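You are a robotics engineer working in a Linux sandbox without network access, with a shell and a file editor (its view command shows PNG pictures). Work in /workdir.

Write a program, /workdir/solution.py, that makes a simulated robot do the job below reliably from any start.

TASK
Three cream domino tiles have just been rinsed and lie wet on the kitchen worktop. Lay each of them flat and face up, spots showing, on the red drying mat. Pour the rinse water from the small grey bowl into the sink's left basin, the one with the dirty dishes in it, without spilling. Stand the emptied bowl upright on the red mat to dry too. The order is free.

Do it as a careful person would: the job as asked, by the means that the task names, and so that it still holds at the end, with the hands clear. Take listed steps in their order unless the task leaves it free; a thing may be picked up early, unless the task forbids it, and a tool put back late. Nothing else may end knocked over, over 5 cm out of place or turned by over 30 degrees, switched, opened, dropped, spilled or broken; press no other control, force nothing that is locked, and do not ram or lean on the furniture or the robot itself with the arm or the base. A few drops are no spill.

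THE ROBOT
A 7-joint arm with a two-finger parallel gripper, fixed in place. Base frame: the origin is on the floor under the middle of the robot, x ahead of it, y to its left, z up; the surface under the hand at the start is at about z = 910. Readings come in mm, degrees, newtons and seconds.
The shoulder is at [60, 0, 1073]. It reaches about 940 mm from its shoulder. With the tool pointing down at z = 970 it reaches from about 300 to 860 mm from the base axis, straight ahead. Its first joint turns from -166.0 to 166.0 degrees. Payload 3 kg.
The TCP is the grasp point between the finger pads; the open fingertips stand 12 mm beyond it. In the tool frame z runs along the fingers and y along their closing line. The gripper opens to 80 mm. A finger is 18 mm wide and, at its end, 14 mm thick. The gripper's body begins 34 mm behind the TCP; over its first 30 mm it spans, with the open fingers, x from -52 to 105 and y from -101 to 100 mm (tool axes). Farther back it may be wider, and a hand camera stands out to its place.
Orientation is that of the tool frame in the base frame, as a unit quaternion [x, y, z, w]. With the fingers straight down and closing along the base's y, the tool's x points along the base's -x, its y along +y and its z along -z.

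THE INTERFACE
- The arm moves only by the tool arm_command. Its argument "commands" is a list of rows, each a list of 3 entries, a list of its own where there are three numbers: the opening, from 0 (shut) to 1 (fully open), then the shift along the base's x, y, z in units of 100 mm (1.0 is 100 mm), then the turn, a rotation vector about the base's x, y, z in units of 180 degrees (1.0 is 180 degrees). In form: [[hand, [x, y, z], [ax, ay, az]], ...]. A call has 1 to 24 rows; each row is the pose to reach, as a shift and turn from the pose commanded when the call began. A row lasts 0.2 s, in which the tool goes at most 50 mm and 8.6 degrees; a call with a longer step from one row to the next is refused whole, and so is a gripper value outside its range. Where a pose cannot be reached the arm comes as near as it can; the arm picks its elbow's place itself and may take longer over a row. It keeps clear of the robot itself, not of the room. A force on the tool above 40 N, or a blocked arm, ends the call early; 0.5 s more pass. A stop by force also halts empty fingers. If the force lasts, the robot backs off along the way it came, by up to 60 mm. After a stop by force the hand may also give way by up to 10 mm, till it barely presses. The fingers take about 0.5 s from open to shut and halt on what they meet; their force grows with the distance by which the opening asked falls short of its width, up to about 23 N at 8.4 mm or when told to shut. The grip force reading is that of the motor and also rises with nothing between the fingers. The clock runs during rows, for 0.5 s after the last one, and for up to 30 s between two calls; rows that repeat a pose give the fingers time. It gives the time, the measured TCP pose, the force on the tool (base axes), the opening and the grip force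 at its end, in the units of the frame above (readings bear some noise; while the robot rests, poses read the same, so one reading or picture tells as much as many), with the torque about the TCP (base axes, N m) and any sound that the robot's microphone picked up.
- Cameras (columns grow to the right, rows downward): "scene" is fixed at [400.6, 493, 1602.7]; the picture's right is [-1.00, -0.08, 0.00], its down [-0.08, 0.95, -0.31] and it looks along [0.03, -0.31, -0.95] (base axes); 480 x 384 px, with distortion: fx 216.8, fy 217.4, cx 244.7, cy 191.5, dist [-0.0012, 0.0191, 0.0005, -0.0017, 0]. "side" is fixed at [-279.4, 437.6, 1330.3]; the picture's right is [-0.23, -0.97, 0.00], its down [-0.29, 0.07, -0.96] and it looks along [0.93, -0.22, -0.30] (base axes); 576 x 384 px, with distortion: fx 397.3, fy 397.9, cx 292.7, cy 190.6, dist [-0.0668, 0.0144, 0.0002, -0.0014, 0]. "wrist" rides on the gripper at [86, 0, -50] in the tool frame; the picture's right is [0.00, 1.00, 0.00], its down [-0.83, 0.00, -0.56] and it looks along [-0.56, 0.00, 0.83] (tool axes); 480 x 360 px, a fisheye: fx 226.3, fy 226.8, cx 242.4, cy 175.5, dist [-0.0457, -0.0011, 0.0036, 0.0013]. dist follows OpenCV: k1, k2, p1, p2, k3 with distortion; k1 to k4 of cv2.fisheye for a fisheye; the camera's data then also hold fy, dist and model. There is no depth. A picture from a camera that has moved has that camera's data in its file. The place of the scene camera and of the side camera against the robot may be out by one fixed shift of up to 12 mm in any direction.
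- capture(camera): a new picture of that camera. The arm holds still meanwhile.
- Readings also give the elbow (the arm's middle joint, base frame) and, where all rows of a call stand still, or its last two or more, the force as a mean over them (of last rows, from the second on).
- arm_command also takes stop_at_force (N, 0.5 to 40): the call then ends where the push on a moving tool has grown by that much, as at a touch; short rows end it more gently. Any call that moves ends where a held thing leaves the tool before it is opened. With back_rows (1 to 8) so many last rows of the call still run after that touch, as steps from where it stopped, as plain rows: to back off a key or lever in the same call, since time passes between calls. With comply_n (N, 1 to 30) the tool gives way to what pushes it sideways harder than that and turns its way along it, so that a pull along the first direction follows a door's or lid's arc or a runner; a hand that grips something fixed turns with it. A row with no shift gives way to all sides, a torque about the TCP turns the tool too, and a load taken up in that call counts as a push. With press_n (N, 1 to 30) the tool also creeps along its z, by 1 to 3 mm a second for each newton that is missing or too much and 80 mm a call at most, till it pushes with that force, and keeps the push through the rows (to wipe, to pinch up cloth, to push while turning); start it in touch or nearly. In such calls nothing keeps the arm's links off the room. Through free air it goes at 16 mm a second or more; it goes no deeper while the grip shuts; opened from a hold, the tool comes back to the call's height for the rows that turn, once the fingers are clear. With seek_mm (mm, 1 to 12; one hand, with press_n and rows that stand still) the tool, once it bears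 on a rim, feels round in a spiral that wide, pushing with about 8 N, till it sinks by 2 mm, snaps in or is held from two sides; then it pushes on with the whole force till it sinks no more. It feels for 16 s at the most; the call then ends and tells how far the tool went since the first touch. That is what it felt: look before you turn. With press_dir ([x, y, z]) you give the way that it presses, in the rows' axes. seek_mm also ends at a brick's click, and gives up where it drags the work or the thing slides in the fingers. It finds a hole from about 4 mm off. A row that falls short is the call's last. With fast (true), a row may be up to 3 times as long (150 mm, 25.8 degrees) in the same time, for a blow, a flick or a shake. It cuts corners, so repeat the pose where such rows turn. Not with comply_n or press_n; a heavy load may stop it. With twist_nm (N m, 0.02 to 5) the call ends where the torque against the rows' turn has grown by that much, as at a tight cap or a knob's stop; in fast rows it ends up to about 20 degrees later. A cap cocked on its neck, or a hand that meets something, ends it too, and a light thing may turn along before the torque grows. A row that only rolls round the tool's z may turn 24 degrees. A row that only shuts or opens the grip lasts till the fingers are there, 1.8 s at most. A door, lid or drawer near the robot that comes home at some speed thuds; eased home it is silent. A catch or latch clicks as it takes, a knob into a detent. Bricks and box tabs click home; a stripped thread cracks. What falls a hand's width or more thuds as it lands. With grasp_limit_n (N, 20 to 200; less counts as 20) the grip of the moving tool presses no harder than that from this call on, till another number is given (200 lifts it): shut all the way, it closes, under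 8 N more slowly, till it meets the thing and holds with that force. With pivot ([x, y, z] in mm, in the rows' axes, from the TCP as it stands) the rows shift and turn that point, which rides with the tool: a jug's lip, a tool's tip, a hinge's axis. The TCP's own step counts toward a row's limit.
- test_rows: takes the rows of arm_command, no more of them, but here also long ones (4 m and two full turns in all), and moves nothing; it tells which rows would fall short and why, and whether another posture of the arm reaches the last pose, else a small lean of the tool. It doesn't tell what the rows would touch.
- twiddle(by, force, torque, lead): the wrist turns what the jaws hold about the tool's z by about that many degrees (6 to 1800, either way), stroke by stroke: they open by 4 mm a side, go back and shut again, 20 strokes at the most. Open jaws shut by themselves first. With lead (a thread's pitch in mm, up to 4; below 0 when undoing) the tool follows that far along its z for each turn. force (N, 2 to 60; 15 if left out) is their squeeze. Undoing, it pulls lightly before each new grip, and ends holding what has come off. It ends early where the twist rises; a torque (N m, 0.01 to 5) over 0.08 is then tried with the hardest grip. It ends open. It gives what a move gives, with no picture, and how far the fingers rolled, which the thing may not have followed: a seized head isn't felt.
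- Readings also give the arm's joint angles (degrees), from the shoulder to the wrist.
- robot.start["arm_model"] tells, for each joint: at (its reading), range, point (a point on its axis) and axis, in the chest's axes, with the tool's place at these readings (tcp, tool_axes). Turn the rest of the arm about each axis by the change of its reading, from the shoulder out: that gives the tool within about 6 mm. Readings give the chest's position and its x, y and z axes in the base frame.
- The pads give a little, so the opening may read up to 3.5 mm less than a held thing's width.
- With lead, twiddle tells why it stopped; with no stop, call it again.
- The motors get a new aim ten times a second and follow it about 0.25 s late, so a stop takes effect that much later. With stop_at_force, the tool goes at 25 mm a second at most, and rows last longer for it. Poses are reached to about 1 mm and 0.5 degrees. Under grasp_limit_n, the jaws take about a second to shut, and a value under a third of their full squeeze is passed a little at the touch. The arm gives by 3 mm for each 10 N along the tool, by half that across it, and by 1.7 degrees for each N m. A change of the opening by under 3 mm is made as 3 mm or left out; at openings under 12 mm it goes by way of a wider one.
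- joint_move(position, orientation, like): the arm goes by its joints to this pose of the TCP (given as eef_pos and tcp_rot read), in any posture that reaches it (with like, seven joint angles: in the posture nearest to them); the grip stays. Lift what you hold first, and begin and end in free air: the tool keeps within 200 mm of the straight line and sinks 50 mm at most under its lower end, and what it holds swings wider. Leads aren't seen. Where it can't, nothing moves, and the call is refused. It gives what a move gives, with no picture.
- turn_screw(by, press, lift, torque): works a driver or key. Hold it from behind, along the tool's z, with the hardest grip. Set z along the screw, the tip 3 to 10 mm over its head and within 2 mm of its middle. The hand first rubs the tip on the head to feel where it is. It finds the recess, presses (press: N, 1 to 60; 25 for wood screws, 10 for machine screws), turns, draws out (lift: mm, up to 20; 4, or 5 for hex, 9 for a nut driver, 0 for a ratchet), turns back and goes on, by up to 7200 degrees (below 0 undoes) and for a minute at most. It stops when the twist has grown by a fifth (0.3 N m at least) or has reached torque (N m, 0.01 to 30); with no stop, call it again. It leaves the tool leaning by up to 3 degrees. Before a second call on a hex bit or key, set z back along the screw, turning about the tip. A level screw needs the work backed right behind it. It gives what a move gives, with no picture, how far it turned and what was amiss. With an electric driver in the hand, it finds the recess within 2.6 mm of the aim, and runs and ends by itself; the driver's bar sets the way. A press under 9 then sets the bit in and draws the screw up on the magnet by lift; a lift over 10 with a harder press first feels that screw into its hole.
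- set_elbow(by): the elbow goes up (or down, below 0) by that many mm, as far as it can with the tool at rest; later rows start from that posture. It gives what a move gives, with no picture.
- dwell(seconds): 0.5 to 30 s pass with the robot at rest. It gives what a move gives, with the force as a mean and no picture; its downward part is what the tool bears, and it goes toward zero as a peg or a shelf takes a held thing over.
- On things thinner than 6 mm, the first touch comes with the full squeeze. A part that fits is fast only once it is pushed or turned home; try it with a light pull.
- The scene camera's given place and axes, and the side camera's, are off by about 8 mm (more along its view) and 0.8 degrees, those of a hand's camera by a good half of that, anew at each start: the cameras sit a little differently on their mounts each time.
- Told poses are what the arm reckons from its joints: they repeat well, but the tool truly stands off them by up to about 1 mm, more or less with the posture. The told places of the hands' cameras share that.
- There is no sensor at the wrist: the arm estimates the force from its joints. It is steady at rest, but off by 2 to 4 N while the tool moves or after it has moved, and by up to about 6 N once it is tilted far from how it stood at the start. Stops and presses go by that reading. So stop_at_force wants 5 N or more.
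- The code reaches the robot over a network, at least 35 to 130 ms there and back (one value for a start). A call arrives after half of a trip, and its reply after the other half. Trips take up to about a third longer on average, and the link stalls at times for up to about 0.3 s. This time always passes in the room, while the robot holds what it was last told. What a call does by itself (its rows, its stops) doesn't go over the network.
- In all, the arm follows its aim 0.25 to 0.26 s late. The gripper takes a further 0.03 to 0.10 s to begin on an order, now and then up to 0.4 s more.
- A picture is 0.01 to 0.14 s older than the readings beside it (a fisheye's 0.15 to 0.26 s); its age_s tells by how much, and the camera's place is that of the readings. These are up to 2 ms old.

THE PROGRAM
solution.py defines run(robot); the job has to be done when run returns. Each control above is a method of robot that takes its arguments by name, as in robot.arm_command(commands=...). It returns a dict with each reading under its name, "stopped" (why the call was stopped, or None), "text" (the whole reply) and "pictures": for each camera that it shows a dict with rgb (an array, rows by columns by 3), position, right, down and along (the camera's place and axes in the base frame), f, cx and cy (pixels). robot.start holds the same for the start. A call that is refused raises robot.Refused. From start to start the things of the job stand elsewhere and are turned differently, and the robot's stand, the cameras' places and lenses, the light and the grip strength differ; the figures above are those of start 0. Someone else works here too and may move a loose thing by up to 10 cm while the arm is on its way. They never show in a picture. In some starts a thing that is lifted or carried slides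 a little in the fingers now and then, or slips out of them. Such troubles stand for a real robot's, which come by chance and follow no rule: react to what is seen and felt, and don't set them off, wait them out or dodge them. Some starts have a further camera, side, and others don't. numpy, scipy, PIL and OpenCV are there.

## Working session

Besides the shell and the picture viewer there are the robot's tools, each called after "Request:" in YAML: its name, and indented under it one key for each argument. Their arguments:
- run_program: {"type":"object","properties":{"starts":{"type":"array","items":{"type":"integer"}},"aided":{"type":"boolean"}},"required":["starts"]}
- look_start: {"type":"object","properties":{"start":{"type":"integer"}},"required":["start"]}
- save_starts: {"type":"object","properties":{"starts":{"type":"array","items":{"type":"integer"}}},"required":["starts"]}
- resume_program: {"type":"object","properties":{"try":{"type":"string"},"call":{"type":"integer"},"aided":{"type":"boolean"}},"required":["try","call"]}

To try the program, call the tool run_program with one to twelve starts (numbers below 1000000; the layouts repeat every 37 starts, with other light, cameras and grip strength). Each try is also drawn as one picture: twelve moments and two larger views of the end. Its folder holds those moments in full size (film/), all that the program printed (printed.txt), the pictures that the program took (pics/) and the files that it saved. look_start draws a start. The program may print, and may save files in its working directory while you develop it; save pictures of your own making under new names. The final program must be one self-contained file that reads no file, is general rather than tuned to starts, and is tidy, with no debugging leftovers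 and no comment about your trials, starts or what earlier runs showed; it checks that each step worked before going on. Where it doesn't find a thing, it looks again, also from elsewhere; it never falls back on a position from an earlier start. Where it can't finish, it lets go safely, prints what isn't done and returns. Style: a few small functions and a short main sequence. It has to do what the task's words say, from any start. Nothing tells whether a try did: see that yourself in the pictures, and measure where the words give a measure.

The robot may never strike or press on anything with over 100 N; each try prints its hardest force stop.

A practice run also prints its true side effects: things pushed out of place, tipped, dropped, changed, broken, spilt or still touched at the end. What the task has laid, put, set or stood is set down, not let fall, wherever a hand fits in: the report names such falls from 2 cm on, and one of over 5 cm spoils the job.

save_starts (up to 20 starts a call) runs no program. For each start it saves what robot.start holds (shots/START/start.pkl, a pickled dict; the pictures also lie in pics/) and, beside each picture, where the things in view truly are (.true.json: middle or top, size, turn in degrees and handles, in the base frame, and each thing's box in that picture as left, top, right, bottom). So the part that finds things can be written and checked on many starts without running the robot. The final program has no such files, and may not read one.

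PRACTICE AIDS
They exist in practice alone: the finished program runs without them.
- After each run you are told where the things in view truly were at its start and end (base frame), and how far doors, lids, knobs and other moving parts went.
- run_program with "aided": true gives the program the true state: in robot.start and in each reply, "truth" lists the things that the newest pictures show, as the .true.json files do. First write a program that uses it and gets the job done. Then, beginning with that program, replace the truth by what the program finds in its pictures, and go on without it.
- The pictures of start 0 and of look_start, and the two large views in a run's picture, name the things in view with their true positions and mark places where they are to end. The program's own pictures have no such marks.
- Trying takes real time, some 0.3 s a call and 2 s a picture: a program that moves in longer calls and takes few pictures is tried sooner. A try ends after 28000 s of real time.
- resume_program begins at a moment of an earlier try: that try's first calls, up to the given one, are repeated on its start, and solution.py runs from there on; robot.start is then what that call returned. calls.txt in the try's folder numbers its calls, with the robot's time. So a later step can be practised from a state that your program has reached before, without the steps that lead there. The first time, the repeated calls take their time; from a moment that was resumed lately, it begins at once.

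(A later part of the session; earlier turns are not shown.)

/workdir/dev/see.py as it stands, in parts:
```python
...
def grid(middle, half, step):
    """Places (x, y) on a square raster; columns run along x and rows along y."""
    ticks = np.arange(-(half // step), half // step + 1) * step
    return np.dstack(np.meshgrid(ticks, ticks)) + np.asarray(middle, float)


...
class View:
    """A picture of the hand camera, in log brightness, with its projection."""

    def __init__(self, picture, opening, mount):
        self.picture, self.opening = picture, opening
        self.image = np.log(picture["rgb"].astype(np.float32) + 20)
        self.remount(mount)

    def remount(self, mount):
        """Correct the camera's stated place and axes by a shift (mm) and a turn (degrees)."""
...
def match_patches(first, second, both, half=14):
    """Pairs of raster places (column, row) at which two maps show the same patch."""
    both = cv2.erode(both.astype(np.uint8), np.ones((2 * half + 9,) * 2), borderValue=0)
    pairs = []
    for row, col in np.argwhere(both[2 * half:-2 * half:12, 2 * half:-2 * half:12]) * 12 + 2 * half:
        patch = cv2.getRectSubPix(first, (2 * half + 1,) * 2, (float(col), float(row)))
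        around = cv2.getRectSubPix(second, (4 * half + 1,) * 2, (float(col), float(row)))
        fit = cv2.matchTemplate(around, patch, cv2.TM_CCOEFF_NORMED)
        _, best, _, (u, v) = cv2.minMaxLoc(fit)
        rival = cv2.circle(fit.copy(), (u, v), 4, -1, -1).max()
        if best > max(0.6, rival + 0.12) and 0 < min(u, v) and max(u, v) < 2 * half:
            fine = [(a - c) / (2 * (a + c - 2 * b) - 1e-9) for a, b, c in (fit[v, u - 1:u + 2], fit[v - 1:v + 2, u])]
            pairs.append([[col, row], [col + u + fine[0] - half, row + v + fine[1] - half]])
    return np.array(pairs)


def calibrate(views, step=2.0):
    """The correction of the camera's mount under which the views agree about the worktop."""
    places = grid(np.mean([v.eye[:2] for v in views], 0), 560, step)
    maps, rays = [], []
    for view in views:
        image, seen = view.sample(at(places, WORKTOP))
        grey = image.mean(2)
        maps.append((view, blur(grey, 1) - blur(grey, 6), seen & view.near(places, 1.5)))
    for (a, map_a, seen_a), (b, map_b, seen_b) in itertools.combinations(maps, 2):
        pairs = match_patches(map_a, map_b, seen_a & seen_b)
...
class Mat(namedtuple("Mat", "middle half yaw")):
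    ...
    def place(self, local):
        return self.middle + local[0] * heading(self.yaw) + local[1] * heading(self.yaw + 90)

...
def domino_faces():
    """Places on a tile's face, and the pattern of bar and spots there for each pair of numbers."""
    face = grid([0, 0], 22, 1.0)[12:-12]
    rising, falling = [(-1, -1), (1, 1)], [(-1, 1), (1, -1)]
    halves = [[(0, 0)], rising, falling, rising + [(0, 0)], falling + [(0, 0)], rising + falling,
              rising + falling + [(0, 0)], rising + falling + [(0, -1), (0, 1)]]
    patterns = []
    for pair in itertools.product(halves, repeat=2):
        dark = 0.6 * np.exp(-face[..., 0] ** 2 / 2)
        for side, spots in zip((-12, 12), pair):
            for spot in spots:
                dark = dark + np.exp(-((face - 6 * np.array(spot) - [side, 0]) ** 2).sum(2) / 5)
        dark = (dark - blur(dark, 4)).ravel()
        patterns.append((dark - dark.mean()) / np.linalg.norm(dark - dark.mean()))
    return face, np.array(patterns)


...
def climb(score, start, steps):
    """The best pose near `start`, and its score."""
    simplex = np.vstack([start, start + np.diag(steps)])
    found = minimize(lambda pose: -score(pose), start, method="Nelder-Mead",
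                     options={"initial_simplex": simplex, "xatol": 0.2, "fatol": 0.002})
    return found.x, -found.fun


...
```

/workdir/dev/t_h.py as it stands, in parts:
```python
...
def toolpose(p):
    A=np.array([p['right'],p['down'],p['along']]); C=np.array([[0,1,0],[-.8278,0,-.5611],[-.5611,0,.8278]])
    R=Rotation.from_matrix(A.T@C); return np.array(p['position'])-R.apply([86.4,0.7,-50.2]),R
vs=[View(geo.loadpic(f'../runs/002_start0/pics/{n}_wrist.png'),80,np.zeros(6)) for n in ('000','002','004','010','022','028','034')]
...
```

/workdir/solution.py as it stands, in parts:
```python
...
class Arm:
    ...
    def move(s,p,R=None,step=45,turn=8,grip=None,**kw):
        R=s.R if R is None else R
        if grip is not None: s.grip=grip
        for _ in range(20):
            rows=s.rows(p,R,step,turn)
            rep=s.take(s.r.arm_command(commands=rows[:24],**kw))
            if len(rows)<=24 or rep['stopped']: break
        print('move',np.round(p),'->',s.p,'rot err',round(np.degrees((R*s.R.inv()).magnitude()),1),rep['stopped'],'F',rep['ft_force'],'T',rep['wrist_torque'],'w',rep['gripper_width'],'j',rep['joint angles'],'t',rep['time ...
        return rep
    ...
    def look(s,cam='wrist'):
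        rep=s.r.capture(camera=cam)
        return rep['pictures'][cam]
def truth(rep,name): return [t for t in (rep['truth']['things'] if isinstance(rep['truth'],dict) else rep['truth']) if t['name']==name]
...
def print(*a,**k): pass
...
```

View /tmp/a.png

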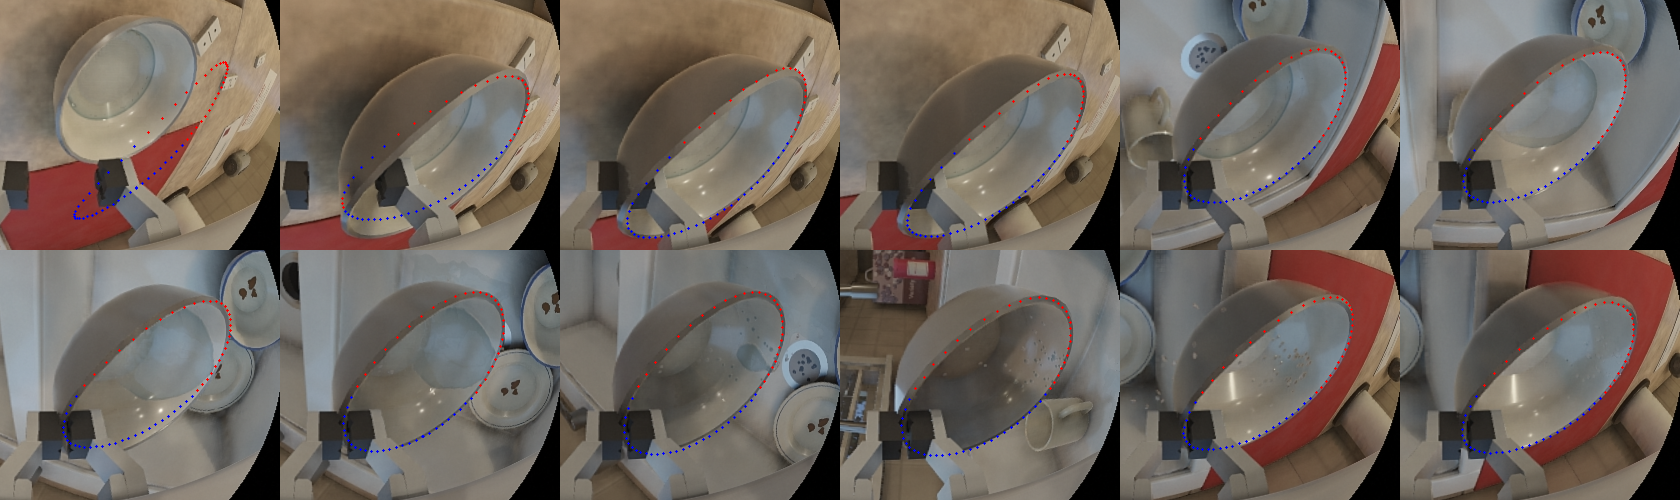

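```bash
cd /workdir/dev; cat > main.py <<'E'
"""Lay three dominoes on the drying mat, empty the small bowl into the left basin and stand it on the mat.

Everything is found with the hand camera. Lengths are in mm and angles in degrees.
"""
import itertools
from collections import namedtuple

import cv2
import numpy as np
from scipy.optimize import least_squares, minimize
from scipy.spatial.transform import Rotation

WORKTOP = 910.0
MAT_TOP = WORKTOP + 4
SINK_TOP = WORKTOP + 12
BASIN_FROM_CORNER = (218.0, -206.0)  # middle of the left basin, from the sink's front left corner
TILE_COUNT, TILE_LONG, TILE_WIDE, TILE_THICK = 3, 48.0, 24.0, 8.0
RIM_RADIUS, RIM_HEIGHT, FOOT_RADIUS = 57.5, 52.0, 32.0
WALL_LEAN = 15.0
BOWL_GRIP = np.array([0.0, -53.5, -16.0])  # the pinch on the bowl's right wall, from the middle of its rim
SURVEY = [(440, 0, 1200, 0), (420, 260, 1200, 0), (330, 460, 1160, 45), (400, 400, 1130, 110), (230, 560, 1160, 70)]
HOVER = 1035.0  # over the things on the worktop, yet with the wrist under the wall cupboard
ROUNDS = 8
UP = np.array([0.0, 0.0, 1.0])


class Trouble(Exception):
    """A step did not come out as planned."""


# ---------------------------------------------------------------- geometry

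def turn(axis, degrees):
    return Rotation.from_euler(axis, degrees, degrees=True)


def pointing_down(yaw, pitch=0.0):
    """Fingers down, camera on the side opposite to `yaw`; a positive pitch lowers the camera's side."""
    return turn("z", yaw) * turn("y", 180 - pitch)


def yaw_of(rotation):
    """The tool's yaw, counted so that the last joint's dead range is never crossed."""
    x, y, _ = rotation.apply([-1, 0, 0])
    return (np.degrees(np.arctan2(y, x)) + 90) % 360 - 90


def heading(yaw):
    return np.array([np.cos(np.radians(yaw)), np.sin(np.radians(yaw))])


def frame(yaw):
    return np.array([heading(yaw), heading(yaw + 90)])


def grid(middle, half, step):
    """Places (x, y) on a square raster; columns run along x and rows along y."""
    ticks = np.arange(-(half // step), half // step + 1) * step
    return np.dstack(np.meshgrid(ticks, ticks)) + np.asarray(middle, float)


def at(xy, z):
    xy = np.asarray(xy, float)
    return np.concatenate([xy, np.full(xy.shape[:-1] + (1,), float(z))], -1)


def distance(a, b):
    return np.linalg.norm(np.subtract(a, b), axis=-1)


def blur(image, sigma):
    return cv2.GaussianBlur(image, (0, 0), sigma)


def climb(score, start, steps):
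    """The best pose near `start`, and its score."""
    options = {"initial_simplex": np.vstack([start, start + np.diag(steps)]), "xatol": 0.2, "fatol": 0.002}
    found = minimize(lambda pose: -score(pose), start, method="Nelder-Mead", options=options)
    return found.x, -found.fun


class Patch(namedtuple("Patch", "xy half yaw")):
    """A level rectangle."""

    def margin(self, xy):
        """How far inside the outline places lie (below 0: outside)."""
        return (self.half - np.abs((xy - self.xy) @ frame(self.yaw).T)).min(-1)


class Tile(namedtuple("Tile", "xy yaw outline spots")):
    """A tile as seen, with scores for its outline and for its spots."""

    def face_up(self):
        return self.outline > 0.16 and self.spots > 0.74

    def patch(self):
        return Patch(self.xy, np.array([TILE_LONG, TILE_WIDE]) / 2, self.yaw)


class Kitchen:
    """What is known about the things, as last seen."""

    def __init__(self):
        self.mat = self.basin = self.bowl = None
        self.tiles, self.poured = [], False

    def floor(self, xy):
        return np.where(self.mat.margin(xy) > 0, MAT_TOP, WORKTOP)

    def height(self, xy, without=None):
        """Top of whatever is at or close to these places."""
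        sink = Patch(self.basin, np.abs(BASIN_FROM_CORNER), self.mat.yaw)
        tops = [np.where(self.mat.margin(xy) > -2, MAT_TOP, WORKTOP), SINK_TOP * (sink.margin(xy) > -5)]
        tops += [(MAT_TOP + TILE_THICK) * (t.patch().margin(xy) > -4) for t in self.tiles if t is not without]
        if self.bowl is not None:
            tops.append((MAT_TOP + RIM_HEIGHT + 8) * (distance(xy, self.bowl) < RIM_RADIUS + 18))
        return np.max(tops, 0)

    def loose_tiles(self):
        return [t for t in self.tiles if self.mat.margin(t.xy) < 30]

    def bowl_done(self):
        return self.poured and self.bowl is not None and self.mat.margin(self.bowl) > RIM_RADIUS

    def undone(self):
        laid = len(self.tiles) - len(self.loose_tiles())
        steps = {"the water is not poured into the basin": self.poured,
                 "the bowl is not seen upright on the mat": self.bowl_done(),
                 f"only {laid} tiles are seen face up on the mat": laid >= TILE_COUNT}
        return [step for step, done in steps.items() if not done]


# ---------------------------------------------------------------- the hand camera

class View:
    """A picture of the hand camera, in log brightness, with its projection."""

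    def __init__(self, picture, opening, mount):
        self.picture, self.opening = picture, opening
        self.image = np.log(picture["rgb"].astype(np.float32) + 20)
        self.remount(mount)

    def remount(self, mount):
        """Correct the camera's stated place and axes by a shift and a turn."""
        axes = np.array([self.picture[k] for k in ("right", "down", "along")], float)
        self.eye = np.array(self.picture["position"], float) + mount[:3] @ axes
        self.axes = Rotation.from_rotvec(mount[3:], degrees=True).as_matrix() @ axes
        self.finger_shift = mount[:2] / 104

    def sample(self, points):
        """The picture at these points, and whether each is in view and not behind the hand."""
        lens, ray = self.picture, (points - self.eye) @ self.axes.T
        off = np.hypot(ray[..., 0], ray[..., 1]) + 1e-9
        angle = np.arctan2(off, ray[..., 2])
        flat = ray[..., :2] * (angle * np.polyval([*lens["dist"][::-1], 1], angle ** 2) / off)[..., None]
        pixels = (flat * [lens["f"], lens["fy"]] + [lens["cx"], lens["cy"]]).astype(np.float32)
        side, low = np.moveaxis(flat + self.finger_shift, -1, 0)
        outward = np.abs(side) - self.opening / 215
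        hidden = (low > 0.23) & (outward > -0.05) & (outward < 0.7 * low + 0.03) | (low > 0.6 - 0.2 * side ** 2)
        seen = (angle < 1.03) & (pixels > 1).all(-1) & ~hidden
        return cv2.remap(self.image, pixels, None, cv2.INTER_CUBIC, borderMode=cv2.BORDER_REPLICATE), seen

    def slant(self, xy):
        """Distance of places from the camera's foot, in camera heights."""
        return distance(xy, self.eye[:2]) / (self.eye[2] - WORKTOP)

    def relevel(self, xy, z_from, z_to):
        """Where the line of sight through a place at one height meets another height."""
        return self.eye[:2] + (xy - self.eye[:2]) * (self.eye[2] - z_to) / (self.eye[2] - z_from)


def match_patches(first, second, both, half=14):
    """Pairs of raster places (column, row) at which two maps show the same patch."""
    both = cv2.erode(both.astype(np.uint8), np.ones((2 * half + 9,) * 2), borderValue=0)
    pairs = []
    for row, col in np.argwhere(both[::12, ::12]) * 12.0:
        patch = cv2.getRectSubPix(first, (2 * half + 1,) * 2, (col, row))
        around = cv2.getRectSubPix(second, (4 * half + 1,) * 2, (col, row))
        fit = cv2.matchTemplate(around, patch, cv2.TM_CCOEFF_NORMED)
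        _, best, _, (u, v) = cv2.minMaxLoc(fit)
        rival = cv2.circle(fit.copy(), (u, v), 4, -1, -1).max()
        if best > max(0.6, rival + 0.12) and 0 < min(u, v) and max(u, v) < 2 * half:
            du, dv = ((a - c) / (2 * (a + c - 2 * b) - 1e-9) for a, b, c in (fit[v, u - 1:u + 2], fit[v - 1:v + 2, u]))
            pairs.append([[col, row], [col + u + du - half, row + v + dv - half]])
    return np.array(pairs)


def calibrate(views, step=2.0):
    """The correction of the camera's mount under which the views agree about the worktop."""
    places = grid(np.mean([view.eye[:2] for view in views], 0), 560, step)
    maps, sightings = [], []
    for view in views:
        image, seen = view.sample(at(places, WORKTOP))
        grey = image.mean(2)
        maps.append((view, blur(grey, 1) - blur(grey, 6), seen & (view.slant(places) < 1.5)))
    for (a, map_a, seen_a), (b, map_b, seen_b) in itertools.combinations(maps, 2):
        pairs = match_patches(map_a, map_b, seen_a & seen_b)
        if len(pairs):
            points = at(places[0, 0] + step * pairs, WORKTOP)
            sightings.append([(view, (points[:, k] - view.eye) @ view.axes.T) for k, view in enumerate((a, b))])

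    def landing(view, own_rays):
        rays = own_rays @ view.axes
        return view.eye[:2] + rays[:, :2] * (WORKTOP - view.eye[2]) / rays[:, 2:]

    def misfit(mount):
        for view in views:
            view.remount(mount)
        gaps = [(landing(*a) - landing(*b)).ravel() for a, b in sightings]
        return np.concatenate(gaps + [mount / [6, 6, 6, 0.6, 0.6, 0.6]])

    mount = np.zeros(6)
    for scale in (5, 1):
        mount = least_squares(misfit, mount, loss="cauchy", f_scale=scale).x
    misfit(mount)
    return mount


# ---------------------------------------------------------------- finding the mat and the basin

def redness(views, places, z, against):
    """Red against another colour channel on a level plane, each place from the steepest view of it."""
    tint, best = np.full(places.shape[:2], np.nan, np.float32), np.full(places.shape[:2], np.inf)
    for view in views:
        image, seen = view.sample(at(places, z))
        slant = view.slant(places)
        better = seen & (slant < best)
        tint[better], best[better] = (image[..., 0] - image[..., against])[better], slant[better]
    return tint


def find_mat(views, step=2.0):
    """The largest red area, if it is a whole rectangle."""
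    places = grid([500, 250], 700, step)
    red = (redness(views, places, MAT_TOP, against=1) > 0.55).astype(np.uint8)
    count, labels, stats, _ = cv2.connectedComponentsWithStats(cv2.morphologyEx(red, cv2.MORPH_OPEN, np.ones((7, 7))))
    if count < 2:
        return None
    points = places[labels == 1 + np.argmax(stats[1:, cv2.CC_STAT_AREA])]
    middle, size, yaw = cv2.minAreaRect(points.astype(np.float32))
    quarters = round(yaw / 90)
    size = np.array(size[::-1] if quarters % 2 else size)
    whole = size.min() > 280 and len(points) * step ** 2 > 0.7 * size.prod()
    return Patch(np.array(middle), size / 2, yaw - 90 * quarters) if whole else None


def find_basin(views, yaw, step=3.0):
    """Middle of the left basin, from the corner at which the white sink meets the warmer worktop."""
    places = grid([0, 0], 600, step) @ frame(yaw) + [550, 0]
    warm = redness(views, places, SINK_TOP, against=2)
    warm = np.minimum(warm, np.nanmedian(warm))
    length = int(380 / step)
    front, left = (np.nan_to_num(np.roll(warm, s, axis) - np.roll(warm, -s, axis)).clip(-0.1, 0.1)
                   for s, axis in ((2, 1), (-2, 0)))
    front = cv2.blur(front, (3, length), anchor=(1, length - 1))
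    left = cv2.blur(left, (length, 3), anchor=(0, 1))
    _, best, _, (col, row) = cv2.minMaxLoc(np.minimum(front, left) + front + left)
    return places[row, col] + BASIN_FROM_CORNER @ frame(yaw) if best > 0.18 else None


# ---------------------------------------------------------------- finding the tiles

def outline_score(image, yaw, step):
    """High where a tile at this yaw would be brighter than its surroundings on all four sides."""
    u, v = np.moveaxis(grid([0, 0], 32, step) @ frame(yaw).T, -1, 0)
    sides = [(s * u - TILE_LONG / 2, abs(v) < TILE_WIDE / 2 - 1) for s in (1, -1)]
    sides += [(s * v - TILE_WIDE / 2, abs(u) < TILE_LONG / 2 - 1) for s in (1, -1)]
    contrasts = []
    for outside, span in sides:
        inner, outer = (span * np.exp(-(outside - d) ** 2 / 4) for d in (-2.5, 2.5))
        contrasts.append(cv2.filter2D(image, -1, inner / inner.sum() - outer / outer.sum()))
    contrasts = np.sort(contrasts, 0)
    return np.minimum(contrasts[0] + 0.5 * contrasts[1], 0.25) + 0.05 * contrasts.sum(0)


def domino_faces():
    """Places on a tile's face, and the pattern of bar and spots there for each pair of numbers."""
    face = grid([0, 0], 22, 1.0)[12:-12]
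    one, rising, falling = [(0, 0)], [(-6, -6), (6, 6)], [(-6, 6), (6, -6)]
    four = rising + falling
    halves = [one, rising, falling, rising + one, falling + one, four, four + one, four + [(0, -6), (0, 6)]]
    patterns = []
    for left, right in itertools.product(halves, repeat=2):
        spots = [(u - 12, v) for u, v in left] + [(u + 12, v) for u, v in right]
        dark = 0.6 * np.exp(-face[..., 0] ** 2 / 2) + sum(np.exp(-distance(face, s) ** 2 / 5) for s in spots)
        dark = (dark - blur(dark, 4)).ravel()
        patterns.append((dark - dark.mean()) / np.linalg.norm(dark - dark.mean()))
    return face, np.array(patterns)


FACE, FACE_PATTERNS = domino_faces()


def fit_spots(view, xy, yaw, z):
    """The pose (x, y, yaw) nearby at which a domino's face best explains the picture, and how well (up to 1)."""
    def score(pose):
        grey = view.sample(at(pose[:2] + FACE @ frame(pose[2]), z))[0].mean(2)
        dark = (blur(grey, 4) - grey).ravel()
        return (FACE_PATTERNS @ dark).max() / np.hypot(np.linalg.norm(dark - dark.mean()), 0.15)
    return climb(score, max(at(grid(xy, 4, 2.0).reshape(-1, 2), yaw), key=score), [1.5, 1.5, 4])


def find_tiles(view, kitchen, middle, half, step=1.5):
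    """Bright rectangles of a tile's size around a place."""
    places, z = grid(middle, half, step), MAT_TOP + TILE_THICK - 2
    image, seen = view.sample(at(places, z))
    plain = cv2.morphologyEx(image[..., 1:].mean(2), cv2.MORPH_CLOSE, np.ones((3, 3)))
    yaws = np.arange(0, 180, 10)
    scores = np.array([outline_score(plain, yaw, step) for yaw in yaws])
    outline = scores.max(0) * (seen & (view.slant(places) < 2.2))
    peaks = np.argwhere((outline > 0.1) & (outline == cv2.dilate(outline, np.ones((15, 15)))))
    tiles = []
    for row, col in sorted(peaks, key=lambda peak: -outline[tuple(peak)])[:15]:
        top = kitchen.floor(places[row, col]) + TILE_THICK
        rough = np.append(view.relevel(places[row, col], z, top), yaws[scores[:, row, col].argmax()])
        pose, spots = fit_spots(view, rough[:2], rough[2], top)
        pose = pose if spots > 0.6 else rough
        tiles.append(Tile(pose[:2], pose[2], outline[row, col], spots))
    return tiles


def distinct(tiles):
    """The best sighting of each tile, the likeliest first."""
    kept = []
    for tile in sorted(tiles, key=lambda t: (t.face_up(), t.outline * (t.spots + 0.3)), reverse=True):
        if all(distance(tile.xy, other.xy) > TILE_WIDE - 2 for other in kept):
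            kept.append(tile)
    return kept


# ---------------------------------------------------------------- finding the bowl

def rim_score(view, middles, tilts):
    """For each pose of the rim's circle: how clearly a thin band runs along it in the picture."""
    circle = at(heading(np.arange(0, 360, 4)).T, 0)
    axes = np.swapaxes(tilts.as_matrix().reshape(-1, 3, 3), 1, 2)
    points = np.reshape(middles, (-1, 1, 3)) + RIM_RADIUS * circle @ axes
    aside = np.cross(np.cross(UP, circle) @ axes, points - view.eye)
    aside *= 3.2 / np.linalg.norm(aside, axis=2, keepdims=True)
    band, seen = view.sample(points)
    one, other = (distance(cv2.blur(view.sample(points + s * aside)[0] - band, (3, 1)), 0) for s in (1, -1))
    ridge = np.minimum(np.minimum(one, other), 0.15) + 0.25 * np.minimum(one + other, 0.4)
    return (ridge * seen).sum(1) / np.maximum(seen.sum(1), 55)


def fit_bowl(view, kitchen, xy):
    """The place nearby at which an upright bowl best explains the picture, and how well."""
    z = kitchen.floor(xy) + RIM_HEIGHT
    return climb(lambda place: rim_score(view, at(place, z), Rotation.identity())[0], xy, [1.5, 1.5])


def find_bowl(view, kitchen, middle, half, step=1.5):
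    """The likeliest place of the upright bowl around a place, and its score."""
    places, z = grid(middle, half + RIM_RADIUS, step), MAT_TOP + RIM_HEIGHT - 2
    image, seen = view.sample(at(places, z))
    slope = np.dstack(np.gradient(blur(image[..., 0], 0.8))[::-1])
    slope = slope * (seen / (distance(slope, 0) + 0.015))[..., None]
    offsets = grid([0, 0], RIM_RADIUS + 8, step)
    ring = np.exp(-(distance(offsets, 0) - RIM_RADIUS + 2) ** 2 / 4)
    votes = -sum(cv2.filter2D(slope[..., k], -1, ring * offsets[..., k], borderType=cv2.BORDER_CONSTANT) for k in (0, 1))
    xy = places[np.unravel_index(votes.argmax(), votes.shape)]
    return fit_bowl(view, kitchen, view.relevel(xy, z, kitchen.floor(xy) + RIM_HEIGHT))


def bowl_grasp(yaw=0.0):
    """The tool's orientation for a pinch along the leaning wall of a level bowl."""
    return turn("z", yaw) * turn("x", WALL_LEAN) * pointing_down(0)


def held_bowl(hand, slips):
    """Rim middles and tilts of the held bowl, for rows of: its slide out of the fingers, its turn in them."""
    slips = np.reshape(slips, (-1, 4))
    tilts = hand.rotation * Rotation.from_rotvec(slips[:, 1:], degrees=True) * bowl_grasp().inv()
    return hand.position + hand.rotation.apply(UP) * slips[:, :1] - tilts.apply(BOWL_GRIP), tilts


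def measure_slip(hand):
    """How the bowl has slid and turned in the fingers."""
    view = hand.look()

    def score(slips):
        slips = np.reshape(slips, (-1, 4))
        return rim_score(view, *held_bowl(hand, slips)) - 2e-5 * (slips[:, 1:] ** 2).sum(1)
    slips = np.array(list(itertools.product(range(-4, 30, 2), range(-12, 13, 3), range(-18, 19, 3), (-8, 0, 8))), float)
    fits = [climb(lambda slip: score(slip)[0], start, [1.5, 2, 2, 4]) for start in slips[np.argsort(-score(slips))[:5]]]
    return max(fits, key=lambda fit: fit[1])[0]


# ---------------------------------------------------------------- moving the hand

def between(start, end):
    """A straight path of poses from 0 to 1, with the way it goes and the angle it turns."""
    (p0, r0), (p1, r1) = start, end
    spin = yaw_of(r1) - yaw_of(r0)
    tilt = (turn("z", -spin) * r1 * r0.inv()).as_rotvec()

    def path(s):
        return p0 + s * (p1 - p0), turn("z", s * spin) * Rotation.from_rotvec(s * tilt) * r0
    return path, distance(p0, p1), abs(spin) + np.degrees(np.linalg.norm(tilt))


class Hand:
    def __init__(self, robot):
        self.robot, self.opening, self.mount = robot, 80.0, np.zeros(6)
        self.read(robot.start)

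    def read(self, reply):
        self.position, self.rotation = np.array(reply["eef_pos"], float), Rotation.from_quat(reply["tcp_rot"])
        self.width = reply["gripper_width"]
        return reply["stopped"]

    def pose(self):
        return self.position, self.rotation

    def holding(self):
        return self.opening == 0 and self.width > 1.5

    def look(self):
        return View(self.robot.capture(camera="wrist")["pictures"]["wrist"], self.width, self.mount)

    def rows(self, poses):
        return [[self.opening / 80, list((p - self.position) / 100),
                 list((r * self.rotation.inv()).as_rotvec() / np.pi)] for p, r in poses]

    def send(self, poses, **options):
        return self.read(self.robot.arm_command(commands=self.rows(poses), **options))

    def reaches(self, position, rotation):
        path = between(self.pose(), (position, rotation))[0]
        return "fall short" not in self.robot.test_rows(commands=self.rows(map(path, (0.25, 0.5, 0.75, 1))))["text"]

    def follow(self, path, seconds):
        """Go along a path, starting and ending softly, in as many calls as it takes."""
        calls = int(seconds // 4.4) + 1
        count = max(2, int(np.ceil(seconds / calls / 0.2)))
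        ease = np.append(0.5 - 0.5 * np.cos(np.linspace(0, np.pi, count + 1)[1:]), 1)
        for call in range(calls):
            stopped = self.send([path((call + s) / calls) for s in ease])
            if stopped:
                raise Trouble(f"a move was {stopped}")
        if distance(self.position, path(1)[0]) > 8:
            raise Trouble("a move fell short")

    def move(self, position, rotation=None, speed=140, turning=24):
        end = np.asarray(position, float), self.rotation if rotation is None else rotation
        path, way, angle = between(self.pose(), end)
        self.follow(path, max(way / speed, angle / turning, 0.1 * np.sqrt(way)))

    def rise(self, z, **pace):
        if self.position[2] < z - 2:
            self.move(at(self.position[:2], z), **pace)

    def touch_down(self, lowest):
        """Sink slowly until something bears the hand; tells whether that happened above `lowest`."""
        while self.position[2] > lowest + 1.5:
            steps = np.arange(1.2, self.position[2] - lowest + 0.6, 1.2)[:24]
            if self.send([(self.position - s * UP, self.rotation) for s in steps], stop_at_force=6):
                return True
        return False

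    def grip(self, opening):
        self.opening = opening
        self.send([self.pose()] * 3)


def hand_points(opening):
    """Points on the fingertips and on the underside of the gripper's body, in the tool frame."""
    tips = [(x, s * (opening / 2 + y), 12) for x in (-9, 0, 9) for s in (1, -1) for y in (0, 7, 14)]
    body = [(x, y, -34) for x in np.linspace(-52, 105, 12) for y in np.linspace(-101, 101, 15)]
    return np.array(tips + body, float)


def clearance(kitchen, position, rotation, opening, without=None):
    """The least height of the hand over whatever is under it."""
    points = position + rotation.apply(hand_points(opening))
    return (points[:, 2] - kitchen.height(points[:, :2], without)).min()


def standing_on(kitchen, xy, rotation):
    """The tool's position when its fingertips stand at a place."""
    return at(xy, kitchen.floor(xy) - rotation.apply([(-9, 0, 12), (9, 0, 12)])[:, 2].min())


def best_pose(hand, kitchen, options, without=None):
    """Of the options (cost, place, orientation, opening), the cheapest one that is clear and in reach."""
    ranked = []
    for cost, xy, rotation, opening in options:
        bearing = np.degrees(np.arctan2(xy[1], xy[0]))
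        wrist_roll, position = yaw_of(rotation) - bearing, standing_on(kitchen, xy, rotation)
        blocked = max(0, -clearance(kitchen, position, rotation, opening, without) - 0.5)
        if -75 < wrist_roll < 195 and blocked < 5:
            ranked.append((cost + abs(wrist_roll - 20) / 10 + 30 * blocked, position, rotation, opening, bearing))
    for _, position, rotation, opening, bearing in sorted(ranked, key=lambda option: option[0])[:80]:
        if hand.reaches(position + at(6 * heading(bearing), 0), rotation):
            return position, rotation, opening
    raise Trouble("no clear pose of the hand is in reach")


def hover(hand, position, rotation):
    """Go, well above everything, to where the tool points at a position."""
    along = rotation.apply(UP)
    hand.rise(HOVER - 25)
    hand.move(position + along * (HOVER - position[2]) / along[2], rotation)


def let_go(hand, kitchen):
    """Set down whatever is held where it is safe, open the hand and rise."""
    if hand.holding():
        if distance(hand.position[:2], kitchen.basin) < 260 and hand.width < 12:
            stand_bowl(hand, kitchen)
        else:
            hand.touch_down(WORKTOP + 5)
    if hand.opening == 0:
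        hand.grip(min(80, hand.width + 22))
    hand.rise(HOVER - 25)


# ---------------------------------------------------------------- looking round

def look_at_tile(hand, kitchen, xy, yaw):
    """Tiles around a place, seen from close by in a given direction."""
    spot = xy * min(1, 740 / np.linalg.norm(xy))
    hover(hand, at(spot, WORKTOP), pointing_down(np.degrees(np.arctan2(xy[1], xy[0])) + yaw))
    return find_tiles(hand.look(), kitchen, xy, 150)


def survey(hand, kitchen, attempt):
    """Look over the worktop, from other places at each attempt, and note where everything is."""
    hand.rise(HOVER - 25)
    hand.opening, views = 80.0, []
    shift = 30 * heading(137 * attempt) if attempt else np.zeros(2)
    for x, y, z, yaw in SURVEY[::-1] if hand.position[1] > 280 else SURVEY:
        hand.move(at(shift + (x, y), z), pointing_down(yaw))
        views.append(hand.look())
    if attempt == 0:
        hand.mount = calibrate(views)
    kitchen.mat = find_mat(views) or kitchen.mat
    if kitchen.mat is not None and kitchen.basin is None:
        kitchen.basin = find_basin(views, kitchen.mat.yaw)
    if kitchen.basin is None:
        raise Trouble("the mat or the sink is not seen")
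    xy, score = max((find_bowl(view, kitchen, kitchen.mat.xy - (200, 0), 330) for view in views), key=lambda f: f[1])
    kitchen.bowl = xy if score > 0.2 else None
    sightings = distinct(t for view in views for t in find_tiles(view, kitchen, kitchen.mat.xy - (250, -170), 420))
    for doubtful, yaw in itertools.product([t for t in sightings if not t.face_up()][:3], (0, 70)):
        if sum(t.face_up() for t in sightings) < TILE_COUNT:
            sightings = distinct(sightings + look_at_tile(hand, kitchen, doubtful.xy, yaw))
    kitchen.tiles = [t for t in sightings if t.face_up()]


# ---------------------------------------------------------------- the bowl

def close_in_on_bowl(hand, kitchen):
    """Bring the open fingers round the bowl's wall in stages; false if the bowl turns out to be elsewhere."""
    rotation, hand.opening = bowl_grasp(kitchen.mat.yaw), 34.0
    for back in (None, 45, 34, 0):
        grip = at(kitchen.bowl, kitchen.floor(kitchen.bowl) + RIM_HEIGHT) + turn("z", kitchen.mat.yaw).apply(BOWL_GRIP)
        if back is None:
            hover(hand, grip, rotation)
        else:
            hand.move(grip - back * rotation.apply(UP), rotation, speed=40)
        view = hand.look()
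        xy, score = fit_bowl(view, kitchen, kitchen.bowl)
        if back != 0:
            xy, score = max((xy, score), find_bowl(view, kitchen, kitchen.bowl, 130), key=lambda fit: fit[1])
        if score < (0.17 if back != 0 else 0.12):
            raise Trouble("the bowl is no longer where it was seen")
        moved, kitchen.bowl = distance(xy, kitchen.bowl), xy
        if moved > 7:
            return False
    return True


def pick_bowl(hand, kitchen):
    if kitchen.bowl is None or not any(close_in_on_bowl(hand, kitchen) for _ in range(4)):
        raise Trouble("the bowl is not found")
    hand.grip(0)
    if not 2 < hand.width < 11:
        raise Trouble("the fingers missed the bowl's wall")
    kitchen.bowl = None


def bowl_bottom(hand, slip):
    """The middle of the held bowl's foot, lowered to its lowest point."""
    (middle,), (tilt,) = held_bowl(hand, slip)
    axis = tilt.apply(UP)
    return middle - RIM_HEIGHT * axis - FOOT_RADIUS * np.hypot(*axis[:2]) * UP


def carry_bowl(hand, xy):
    """Carry the bowl level and gently to a place, watching how it sits in the fingers."""
    while True:
        slip = measure_slip(hand)
        bottom = bowl_bottom(hand, slip)
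        way, lift = xy - bottom[:2], SINK_TOP + 32 - bottom[2]
        if lift > 8:
            hand.move(hand.position + lift * UP, speed=40)
        elif np.linalg.norm(way) > 10:
            hand.move(hand.position + at(way / np.ceil(np.linalg.norm(way) / 200), 0), speed=60)
        else:
            return slip
        if not hand.holding():
            raise Trouble("the bowl slipped out of the fingers")


def pour(hand, kitchen):
    """Tip the bowl away from the fingers, about its lip, low over the free middle of the basin."""
    along, across = frame(kitchen.mat.yaw)
    slip = carry_bowl(hand, kitchen.basin - 55 * along - 70 * across)
    position, rotation = hand.pose()
    lip = held_bowl(hand, slip)[0][0] + at(RIM_RADIUS * across, 0)

    def tipped(angle):
        tip = Rotation.from_rotvec(at(-angle * along, 0), degrees=True)
        return lip - min(angle, 60) * UP + tip.apply(position - lip), tip * rotation
    for start, end, seconds in ((0, 35, 3), (35, 70, 4.3), (70, 100, 3), (100, 100, 1.5)):
        hand.follow(lambda s: tipped(start + s * (end - start)), seconds)
    kitchen.poured = hand.holding() and held_bowl(hand, measure_slip(hand))[1][0].apply(UP)[2] < 0.15
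    hand.follow(lambda s: tipped(100 * (1 - s)), 4.3)
    if not kitchen.poured:
        raise Trouble("the bowl was not tipped far enough")


def set_bowl_down(hand, kitchen, slip):
    bottom = bowl_bottom(hand, slip)
    resting = hand.position + (kitchen.floor(bottom[:2]) - bottom[2]) * UP
    hand.move(resting + 10 * UP, speed=30)
    hand.touch_down(resting[2] - 12)
    hand.grip(30)
    hand.move(hand.position - 80 * hand.rotation.apply(UP), speed=50)
    xy, score = find_bowl(hand.look(), kitchen, bottom[:2], 60)
    if score < 0.17:
        raise Trouble("the bowl is not seen upright where it was set down")
    kitchen.bowl = xy


def stand_bowl(hand, kitchen):
    """Stand the bowl on a free place of the mat, near its front right corner."""
    mat = kitchen.mat
    places = grid([0, 0], 200, 10).reshape(-1, 2) @ frame(mat.yaw) + mat.xy
    free = [xy for xy in places[mat.margin(places) > 78] if all(distance(xy, t.xy) > 100 for t in kitchen.tiles)]
    if not free:
        raise Trouble("the mat has no room for the bowl")
    corner = mat.xy - mat.half @ frame(mat.yaw)
    set_bowl_down(hand, kitchen, carry_bowl(hand, min(free, key=lambda xy: distance(xy, corner))))


def empty_and_stand_bowl(hand, kitchen):
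    pick_bowl(hand, kitchen)
    if not kitchen.poured:
        pour(hand, kitchen)
    stand_bowl(hand, kitchen)


# ---------------------------------------------------------------- the tiles

def tile_grasps(tile):
    """Ways to take a tile: best straight down across its width, else lengthwise, leaning or askew."""
    for quarter, skew, pitch in itertools.product(range(4), (0, -15, 15), (0, 12, -12, 21, -25, -36)):
        cost = 25 * (quarter % 2) + abs(skew) + abs(pitch)
        opening = (TILE_LONG if quarter % 2 else TILE_WIDE) + 20 + abs(skew) / 3
        yield cost, tile.xy, pointing_down(tile.yaw + 90 * quarter + skew, pitch), opening


def find_again(hand, kitchen, tile):
    """The tile as the camera shows it now; as before if it isn't made out."""
    others = [t for t in kitchen.tiles if t is not tile]
    seen = [t for t in find_tiles(hand.look(), kitchen, tile.xy, 150)
            if t.face_up() and all(distance(t.xy, other.xy) > 15 for other in others)]
    now = min(seen, key=lambda t: distance(t.xy, tile.xy), default=tile)
    kitchen.tiles = others + [now]
    return now, distance(now.xy, tile.xy) > 8 or abs((now.yaw - tile.yaw + 90) % 180 - 90) > 12


def pick_tile(hand, kitchen, tile):
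    """Close in on a tile in stages, following it if it was moved, and take it."""
    for _ in range(4):
        position, rotation, opening = best_pose(hand, kitchen, tile_grasps(tile), without=tile)
        hand.opening = opening
        hover(hand, position, rotation)
        tile, moved = find_again(hand, kitchen, tile)
        if moved:
            continue
        hand.move(at(tile.xy, position[2] + 16), rotation, speed=80)
        tile, moved = find_again(hand, kitchen, tile)
        if moved:
            continue
        hand.move(at(tile.xy, position[2] + 5), rotation, speed=20)
        hand.touch_down(position[2] - 3)
        if hand.position[2] < position[2] + 5:
            hand.move(hand.position + 0.8 * UP)
            hand.grip(0)
            if opening - 29 < hand.width < opening - 10:
                kitchen.tiles = [t for t in kitchen.tiles if t is not tile]
                return
            hand.grip(opening)
    raise Trouble("a tile could not be taken")


def tile_places(hand, kitchen):
    """Ways to lay the held tile on a free place of the mat, best along its left edge."""
    mat = kitchen.mat
    corner = mat.xy + (mat.half - 50) * (-1, 1) @ frame(mat.yaw)
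    for deep, across, yaw in itertools.product(range(0, 261, 65), range(0, 231, 65), range(-45, 226, 45)):
        xy = corner + (deep, -across) @ frame(mat.yaw)
        if all(distance(xy, t.xy) > 56 for t in kitchen.tiles):
            spin = mat.yaw + yaw - yaw_of(hand.rotation)
            cost = deep / 10 + across / 8 + abs(spin) / 30 + (yaw % 90) / 5
            yield cost, xy, turn("z", spin) * hand.rotation, hand.width + 16


def lay_tile(hand, kitchen):
    """Carry the held tile over the worktop to the mat, set it down by touch and see that it lies face up."""
    hand.move(hand.position + 30 * UP, speed=40)
    position, rotation, opening = best_pose(hand, kitchen, tile_places(hand, kitchen))
    inward = max(0, kitchen.mat.xy[0] - kitchen.mat.half[0] - 130 - hand.position[0])
    legs = [(hand.position + (inward, 0, 0), hand.rotation)] if inward > 40 else []
    for end in legs + [(at(position[:2], hand.position[2]), rotation)]:
        path = between(hand.pose(), end)[0]
        z = hand.position[2] + max(0, 14 - min(clearance(kitchen, *path(s), hand.width) for s in np.linspace(0, 1, 30)))
        hand.rise(z)
        hand.move(at(end[0][:2], z), end[1], speed=100)
    hand.move(position + 9 * UP, rotation, speed=30)
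    if not hand.holding():
        raise Trouble("a tile slipped out of the fingers")
    hand.touch_down(position[2] - 3)
    hand.grip(opening)
    hand.move(position - 60 * rotation.apply(UP), speed=60)
    laid, _ = find_again(hand, kitchen, Tile(position[:2], yaw_of(rotation), 0, 0))
    if not laid.face_up():
        raise Trouble("a tile is not seen face up where it was laid")


# ---------------------------------------------------------------- the job

def run(robot):
    hand, kitchen = Hand(robot), Kitchen()
    for attempt in range(ROUNDS + 1):
        try:
            let_go(hand, kitchen)
            survey(hand, kitchen, attempt)
            if not kitchen.undone() or attempt == ROUNDS:
                break
            if not kitchen.bowl_done() and (kitchen.bowl is not None or attempt < 2):
                empty_and_stand_bowl(hand, kitchen)
            while kitchen.loose_tiles():
                pick_tile(hand, kitchen, min(kitchen.loose_tiles(), key=lambda t: distance(t.xy, kitchen.mat.xy)))
                lay_tile(hand, kitchen)
        except (Trouble, robot.Refused) as trouble:
            print("Looking again:", trouble)
    print("Not done: " + "; ".join(kitchen.undone()) if kitchen.undone() else "Done.")
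E
cat > wrap.py <<'E'


# ======== dev logging only
import pickle as _pk, sys as _sys
_log = open("dev.txt", "w"); _pics = []; _last = {}
def _fmt(v):
    if isinstance(v, np.ndarray): return str(np.round(v, 1).tolist())
    if isinstance(v, Rotation): return f"yaw{yaw_of(v):.0f}/tilt{np.degrees(np.arccos(np.clip(-v.apply(UP)[2],-1,1))):.0f}"
    if isinstance(v, (float, np.floating)): return f"{v:.3g}"
    if isinstance(v, (tuple, list)): return "(" + " ".join(map(_fmt, v)) + ")"
    return str(v)
def _say(*a): print(f"{_last.get('time',0):6.1f}", *a, file=_log, flush=True)
def _trace(name, show=True):
    f = globals()[name]
    def g(*a, **k):
        if not show: _say(">>", name)
        r = f(*a, **k)
        if show: _say("  ", name, _fmt(r))
        return r
    globals()[name] = g
for _n in "calibrate find_mat find_basin fit_bowl measure_slip best_pose find_again close_in_on_bowl".split(): _trace(_n)
for _n in "survey pick_bowl pour stand_bowl set_bowl_down pick_tile lay_tile look_at_tile".split(): _trace(_n, False)
_sv = survey
def survey(hand, kitchen, *a):
    _sv(hand, kitchen, *a); _say("   kitchen bowl", _fmt(kitchen.bowl), "tiles", _fmt(kitchen.tiles))
def _truth(rep):
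    return " ".join(f"{t['name'][0]}{[round(c) for c in t['centre']]}y{t['yaw']:.0f}t{t['tilt']}" for t in rep.get('truth', []) if t['name'] in ('domino', 'small bowl'))
class _Robot:
    def __init__(s, r): s.r = r; s.start = r.start; s.Refused = r.Refused; s.n = 0
    def __getattr__(s, name):
        def call(**k):
            s.n += 1
            rep = getattr(s.r, name)(**k)
            if name == 'capture':
                _pics.append(dict(n=s.n, pic=rep['pictures']['wrist'], last=dict(_last), truth=rep.get('truth'), by=[_sys._getframe(i).f_code.co_name for i in (2, 3)]))
                _say(f"#{s.n} capture", _truth(rep))
            elif 'eef_pos' in rep:
                _last.update({a: b for a, b in rep.items() if a not in ('pictures', 'text')})
                extra = {a: b for a, b in rep.items() if a not in ('stopped', 'text', 'time', 'eef_pos', 'tcp_rot', 'ft_force', 'wrist_torque', 'gripper_width', 'grip_force', 'joint angles', 'elbow', "joints allow a turn about the tool's z of", 'chest position', 'chest axes', 'truth', 'pictures', 'mean force')}
                _say(f"#{s.n} {name} n{len(k.get('commands',[]))}", rep['eef_pos'], _fmt(Rotation.from_quat(rep['tcp_rot'])), 'w', rep['gripper_width'], 'Fz', rep['ft_force'][2], 'j', [round(j) for j in rep['joint angles']], (rep['stopped'] or '')[:90], extra or '', _truth(rep))
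            return rep
        return call
_run = run
def run(robot):
    try: _run(_Robot(robot))
    finally: _pk.dump(_pics, open("pics.pkl", "wb"))
E
cat main.py wrap.py > ../solution.py; python3 -c "import main"
```

```text
(no output)
```

Request:
run_program:
  starts: [0,10]
  aided: true

```text
start 0: the program ran to its end; ended at 195 s after 112 calls; force stops 0; side effects: none; picture: runs/006_start0/film.png
truly, at the start (base frame, mm): domino middle [414.0, 393.0, 914.0], turned 45.0 degrees; drying mat middle [770.0, 300.0, 912.0], turned 180.0 degrees; domino middle [489.0, 505.0, 914.0], turned 180.0 degrees; domino middle [455.0, 644.0, 914.0], turned -167.0 degrees; small bowl middle [445.0, 257.0, 937.0], turned -44.0 degrees; left sink bowl middle [665.0, -80.0, 810.0], turned -90.0 degrees
truly, at the end (base frame, mm): domino middle [676.0, 411.0, 918.0], turned 0.0 degrees; drying mat middle [770.0, 300.0, 912.0], turned 180.0 degrees; domino middle [610.0, 411.0, 918.0], turned 180.0 degrees; domino middle [740.0, 412.0, 918.0], turned -180.0 degrees; small bowl middle [649.0, 219.0, 941.0], turned -45.0 degrees; left sink bowl middle [665.0, -80.0, 810.0], turned -90.0 degrees; paper towel roll middle [905.0, 575.0, 1059.0], turned 180.0 degrees; paper towel holder middle [905.0, 575.0, 1077.0], turned 180.0 degrees; water bill middle [720.0, 680.0, 911.0], turned -172.0 degrees; disposal switch middle [397.0, 340.0, 767.0], turned to -25.0 degrees (shut -25.0, open 25.0)
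truly, parts that move: container cupboard drawer slides from 0 (shut) to 420 (open) mm: 0 at the start, 0 to 0 on the way, 0 at the end; disposal switch turns from -25 (shut) to 25 (open) degrees: -25 at the start, -25 to -25 on the way, -25 at the end; faucet spout turns from -50 (shut) to 50 (open) degrees: 41 at the start, 41 to 41 on the way, 41 at the end; faucet lever turns from 0 (shut) to 30 (open) degrees: -0 at the start, -0 to -0 on the way, -0 at the end; speaker louder key slides from 0 (shut) to 2 (open) mm: -0 at the start, -0 to -0 on the way, -0 at the end
Done.

start 10: the program ran to its end; ended at 246 s after 171 calls; force stops 0; side effects: none; picture: runs/006_start10/film.png
truly, at the start (base frame, mm): domino middle [491.0, 418.0, 914.0], turned 179.0 degrees; drying mat middle [770.0, 350.0, 912.0], turned -180.0 degrees; domino middle [489.0, 555.0, 914.0], turned -180.0 degrees; domino middle [694.0, 570.0, 914.0], turned -5.0 degrees; small bowl middle [453.0, 279.0, 937.0], turned -27.0 degrees; left sink bowl middle [665.0, -30.0, 810.0], turned -90.0 degrees
truly, at the end (base frame, mm): domino middle [675.0, 461.0, 918.0], turned 180.0 degrees; drying mat middle [770.0, 350.0, 912.0], turned 180.0 degrees; domino middle [804.0, 265.0, 918.0], turned -90.0 degrees; domino middle [610.0, 464.0, 918.0], turned 0.0 degrees; small bowl middle [643.0, 266.0, 941.0], turned -24.0 degrees; left sink bowl middle [665.0, -30.0, 810.0], turned -90.0 degrees; side plate middle [735.0, 55.0, 734.0], turned -180.0 degrees; cereal bowl middle [565.0, 60.0, 754.0], turned -180.0 degrees; paper towel roll middle [905.0, 625.0, 1059.0], turned -180.0 degrees
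truly, parts that move: disposal switch turns from -25 (shut) to 25 (open) degrees: -25 at the start, -25 to -25 on the way, -25 at the end; faucet spout turns from -50 (shut) to 50 (open) degrees: 41 at the start, 41 to 41 on the way, 41 at the end; faucet lever turns from 0 (shut) to 30 (open) degrees: -0 at the start, -0 to -0 on the way, -0 at the end; speaker louder key slides from 0 (shut) to 2 (open) mm: -0 at the start, -0 to -0 on the way, -0 at the end; container cupboard drawer slides from 0 (shut) to 420 (open) mm: 0 at the start, 0 to 0 on the way, 0 at the end
Looking again: a move fell short
Looking again: a move fell short
Looking again: a move fell short
Done.
```

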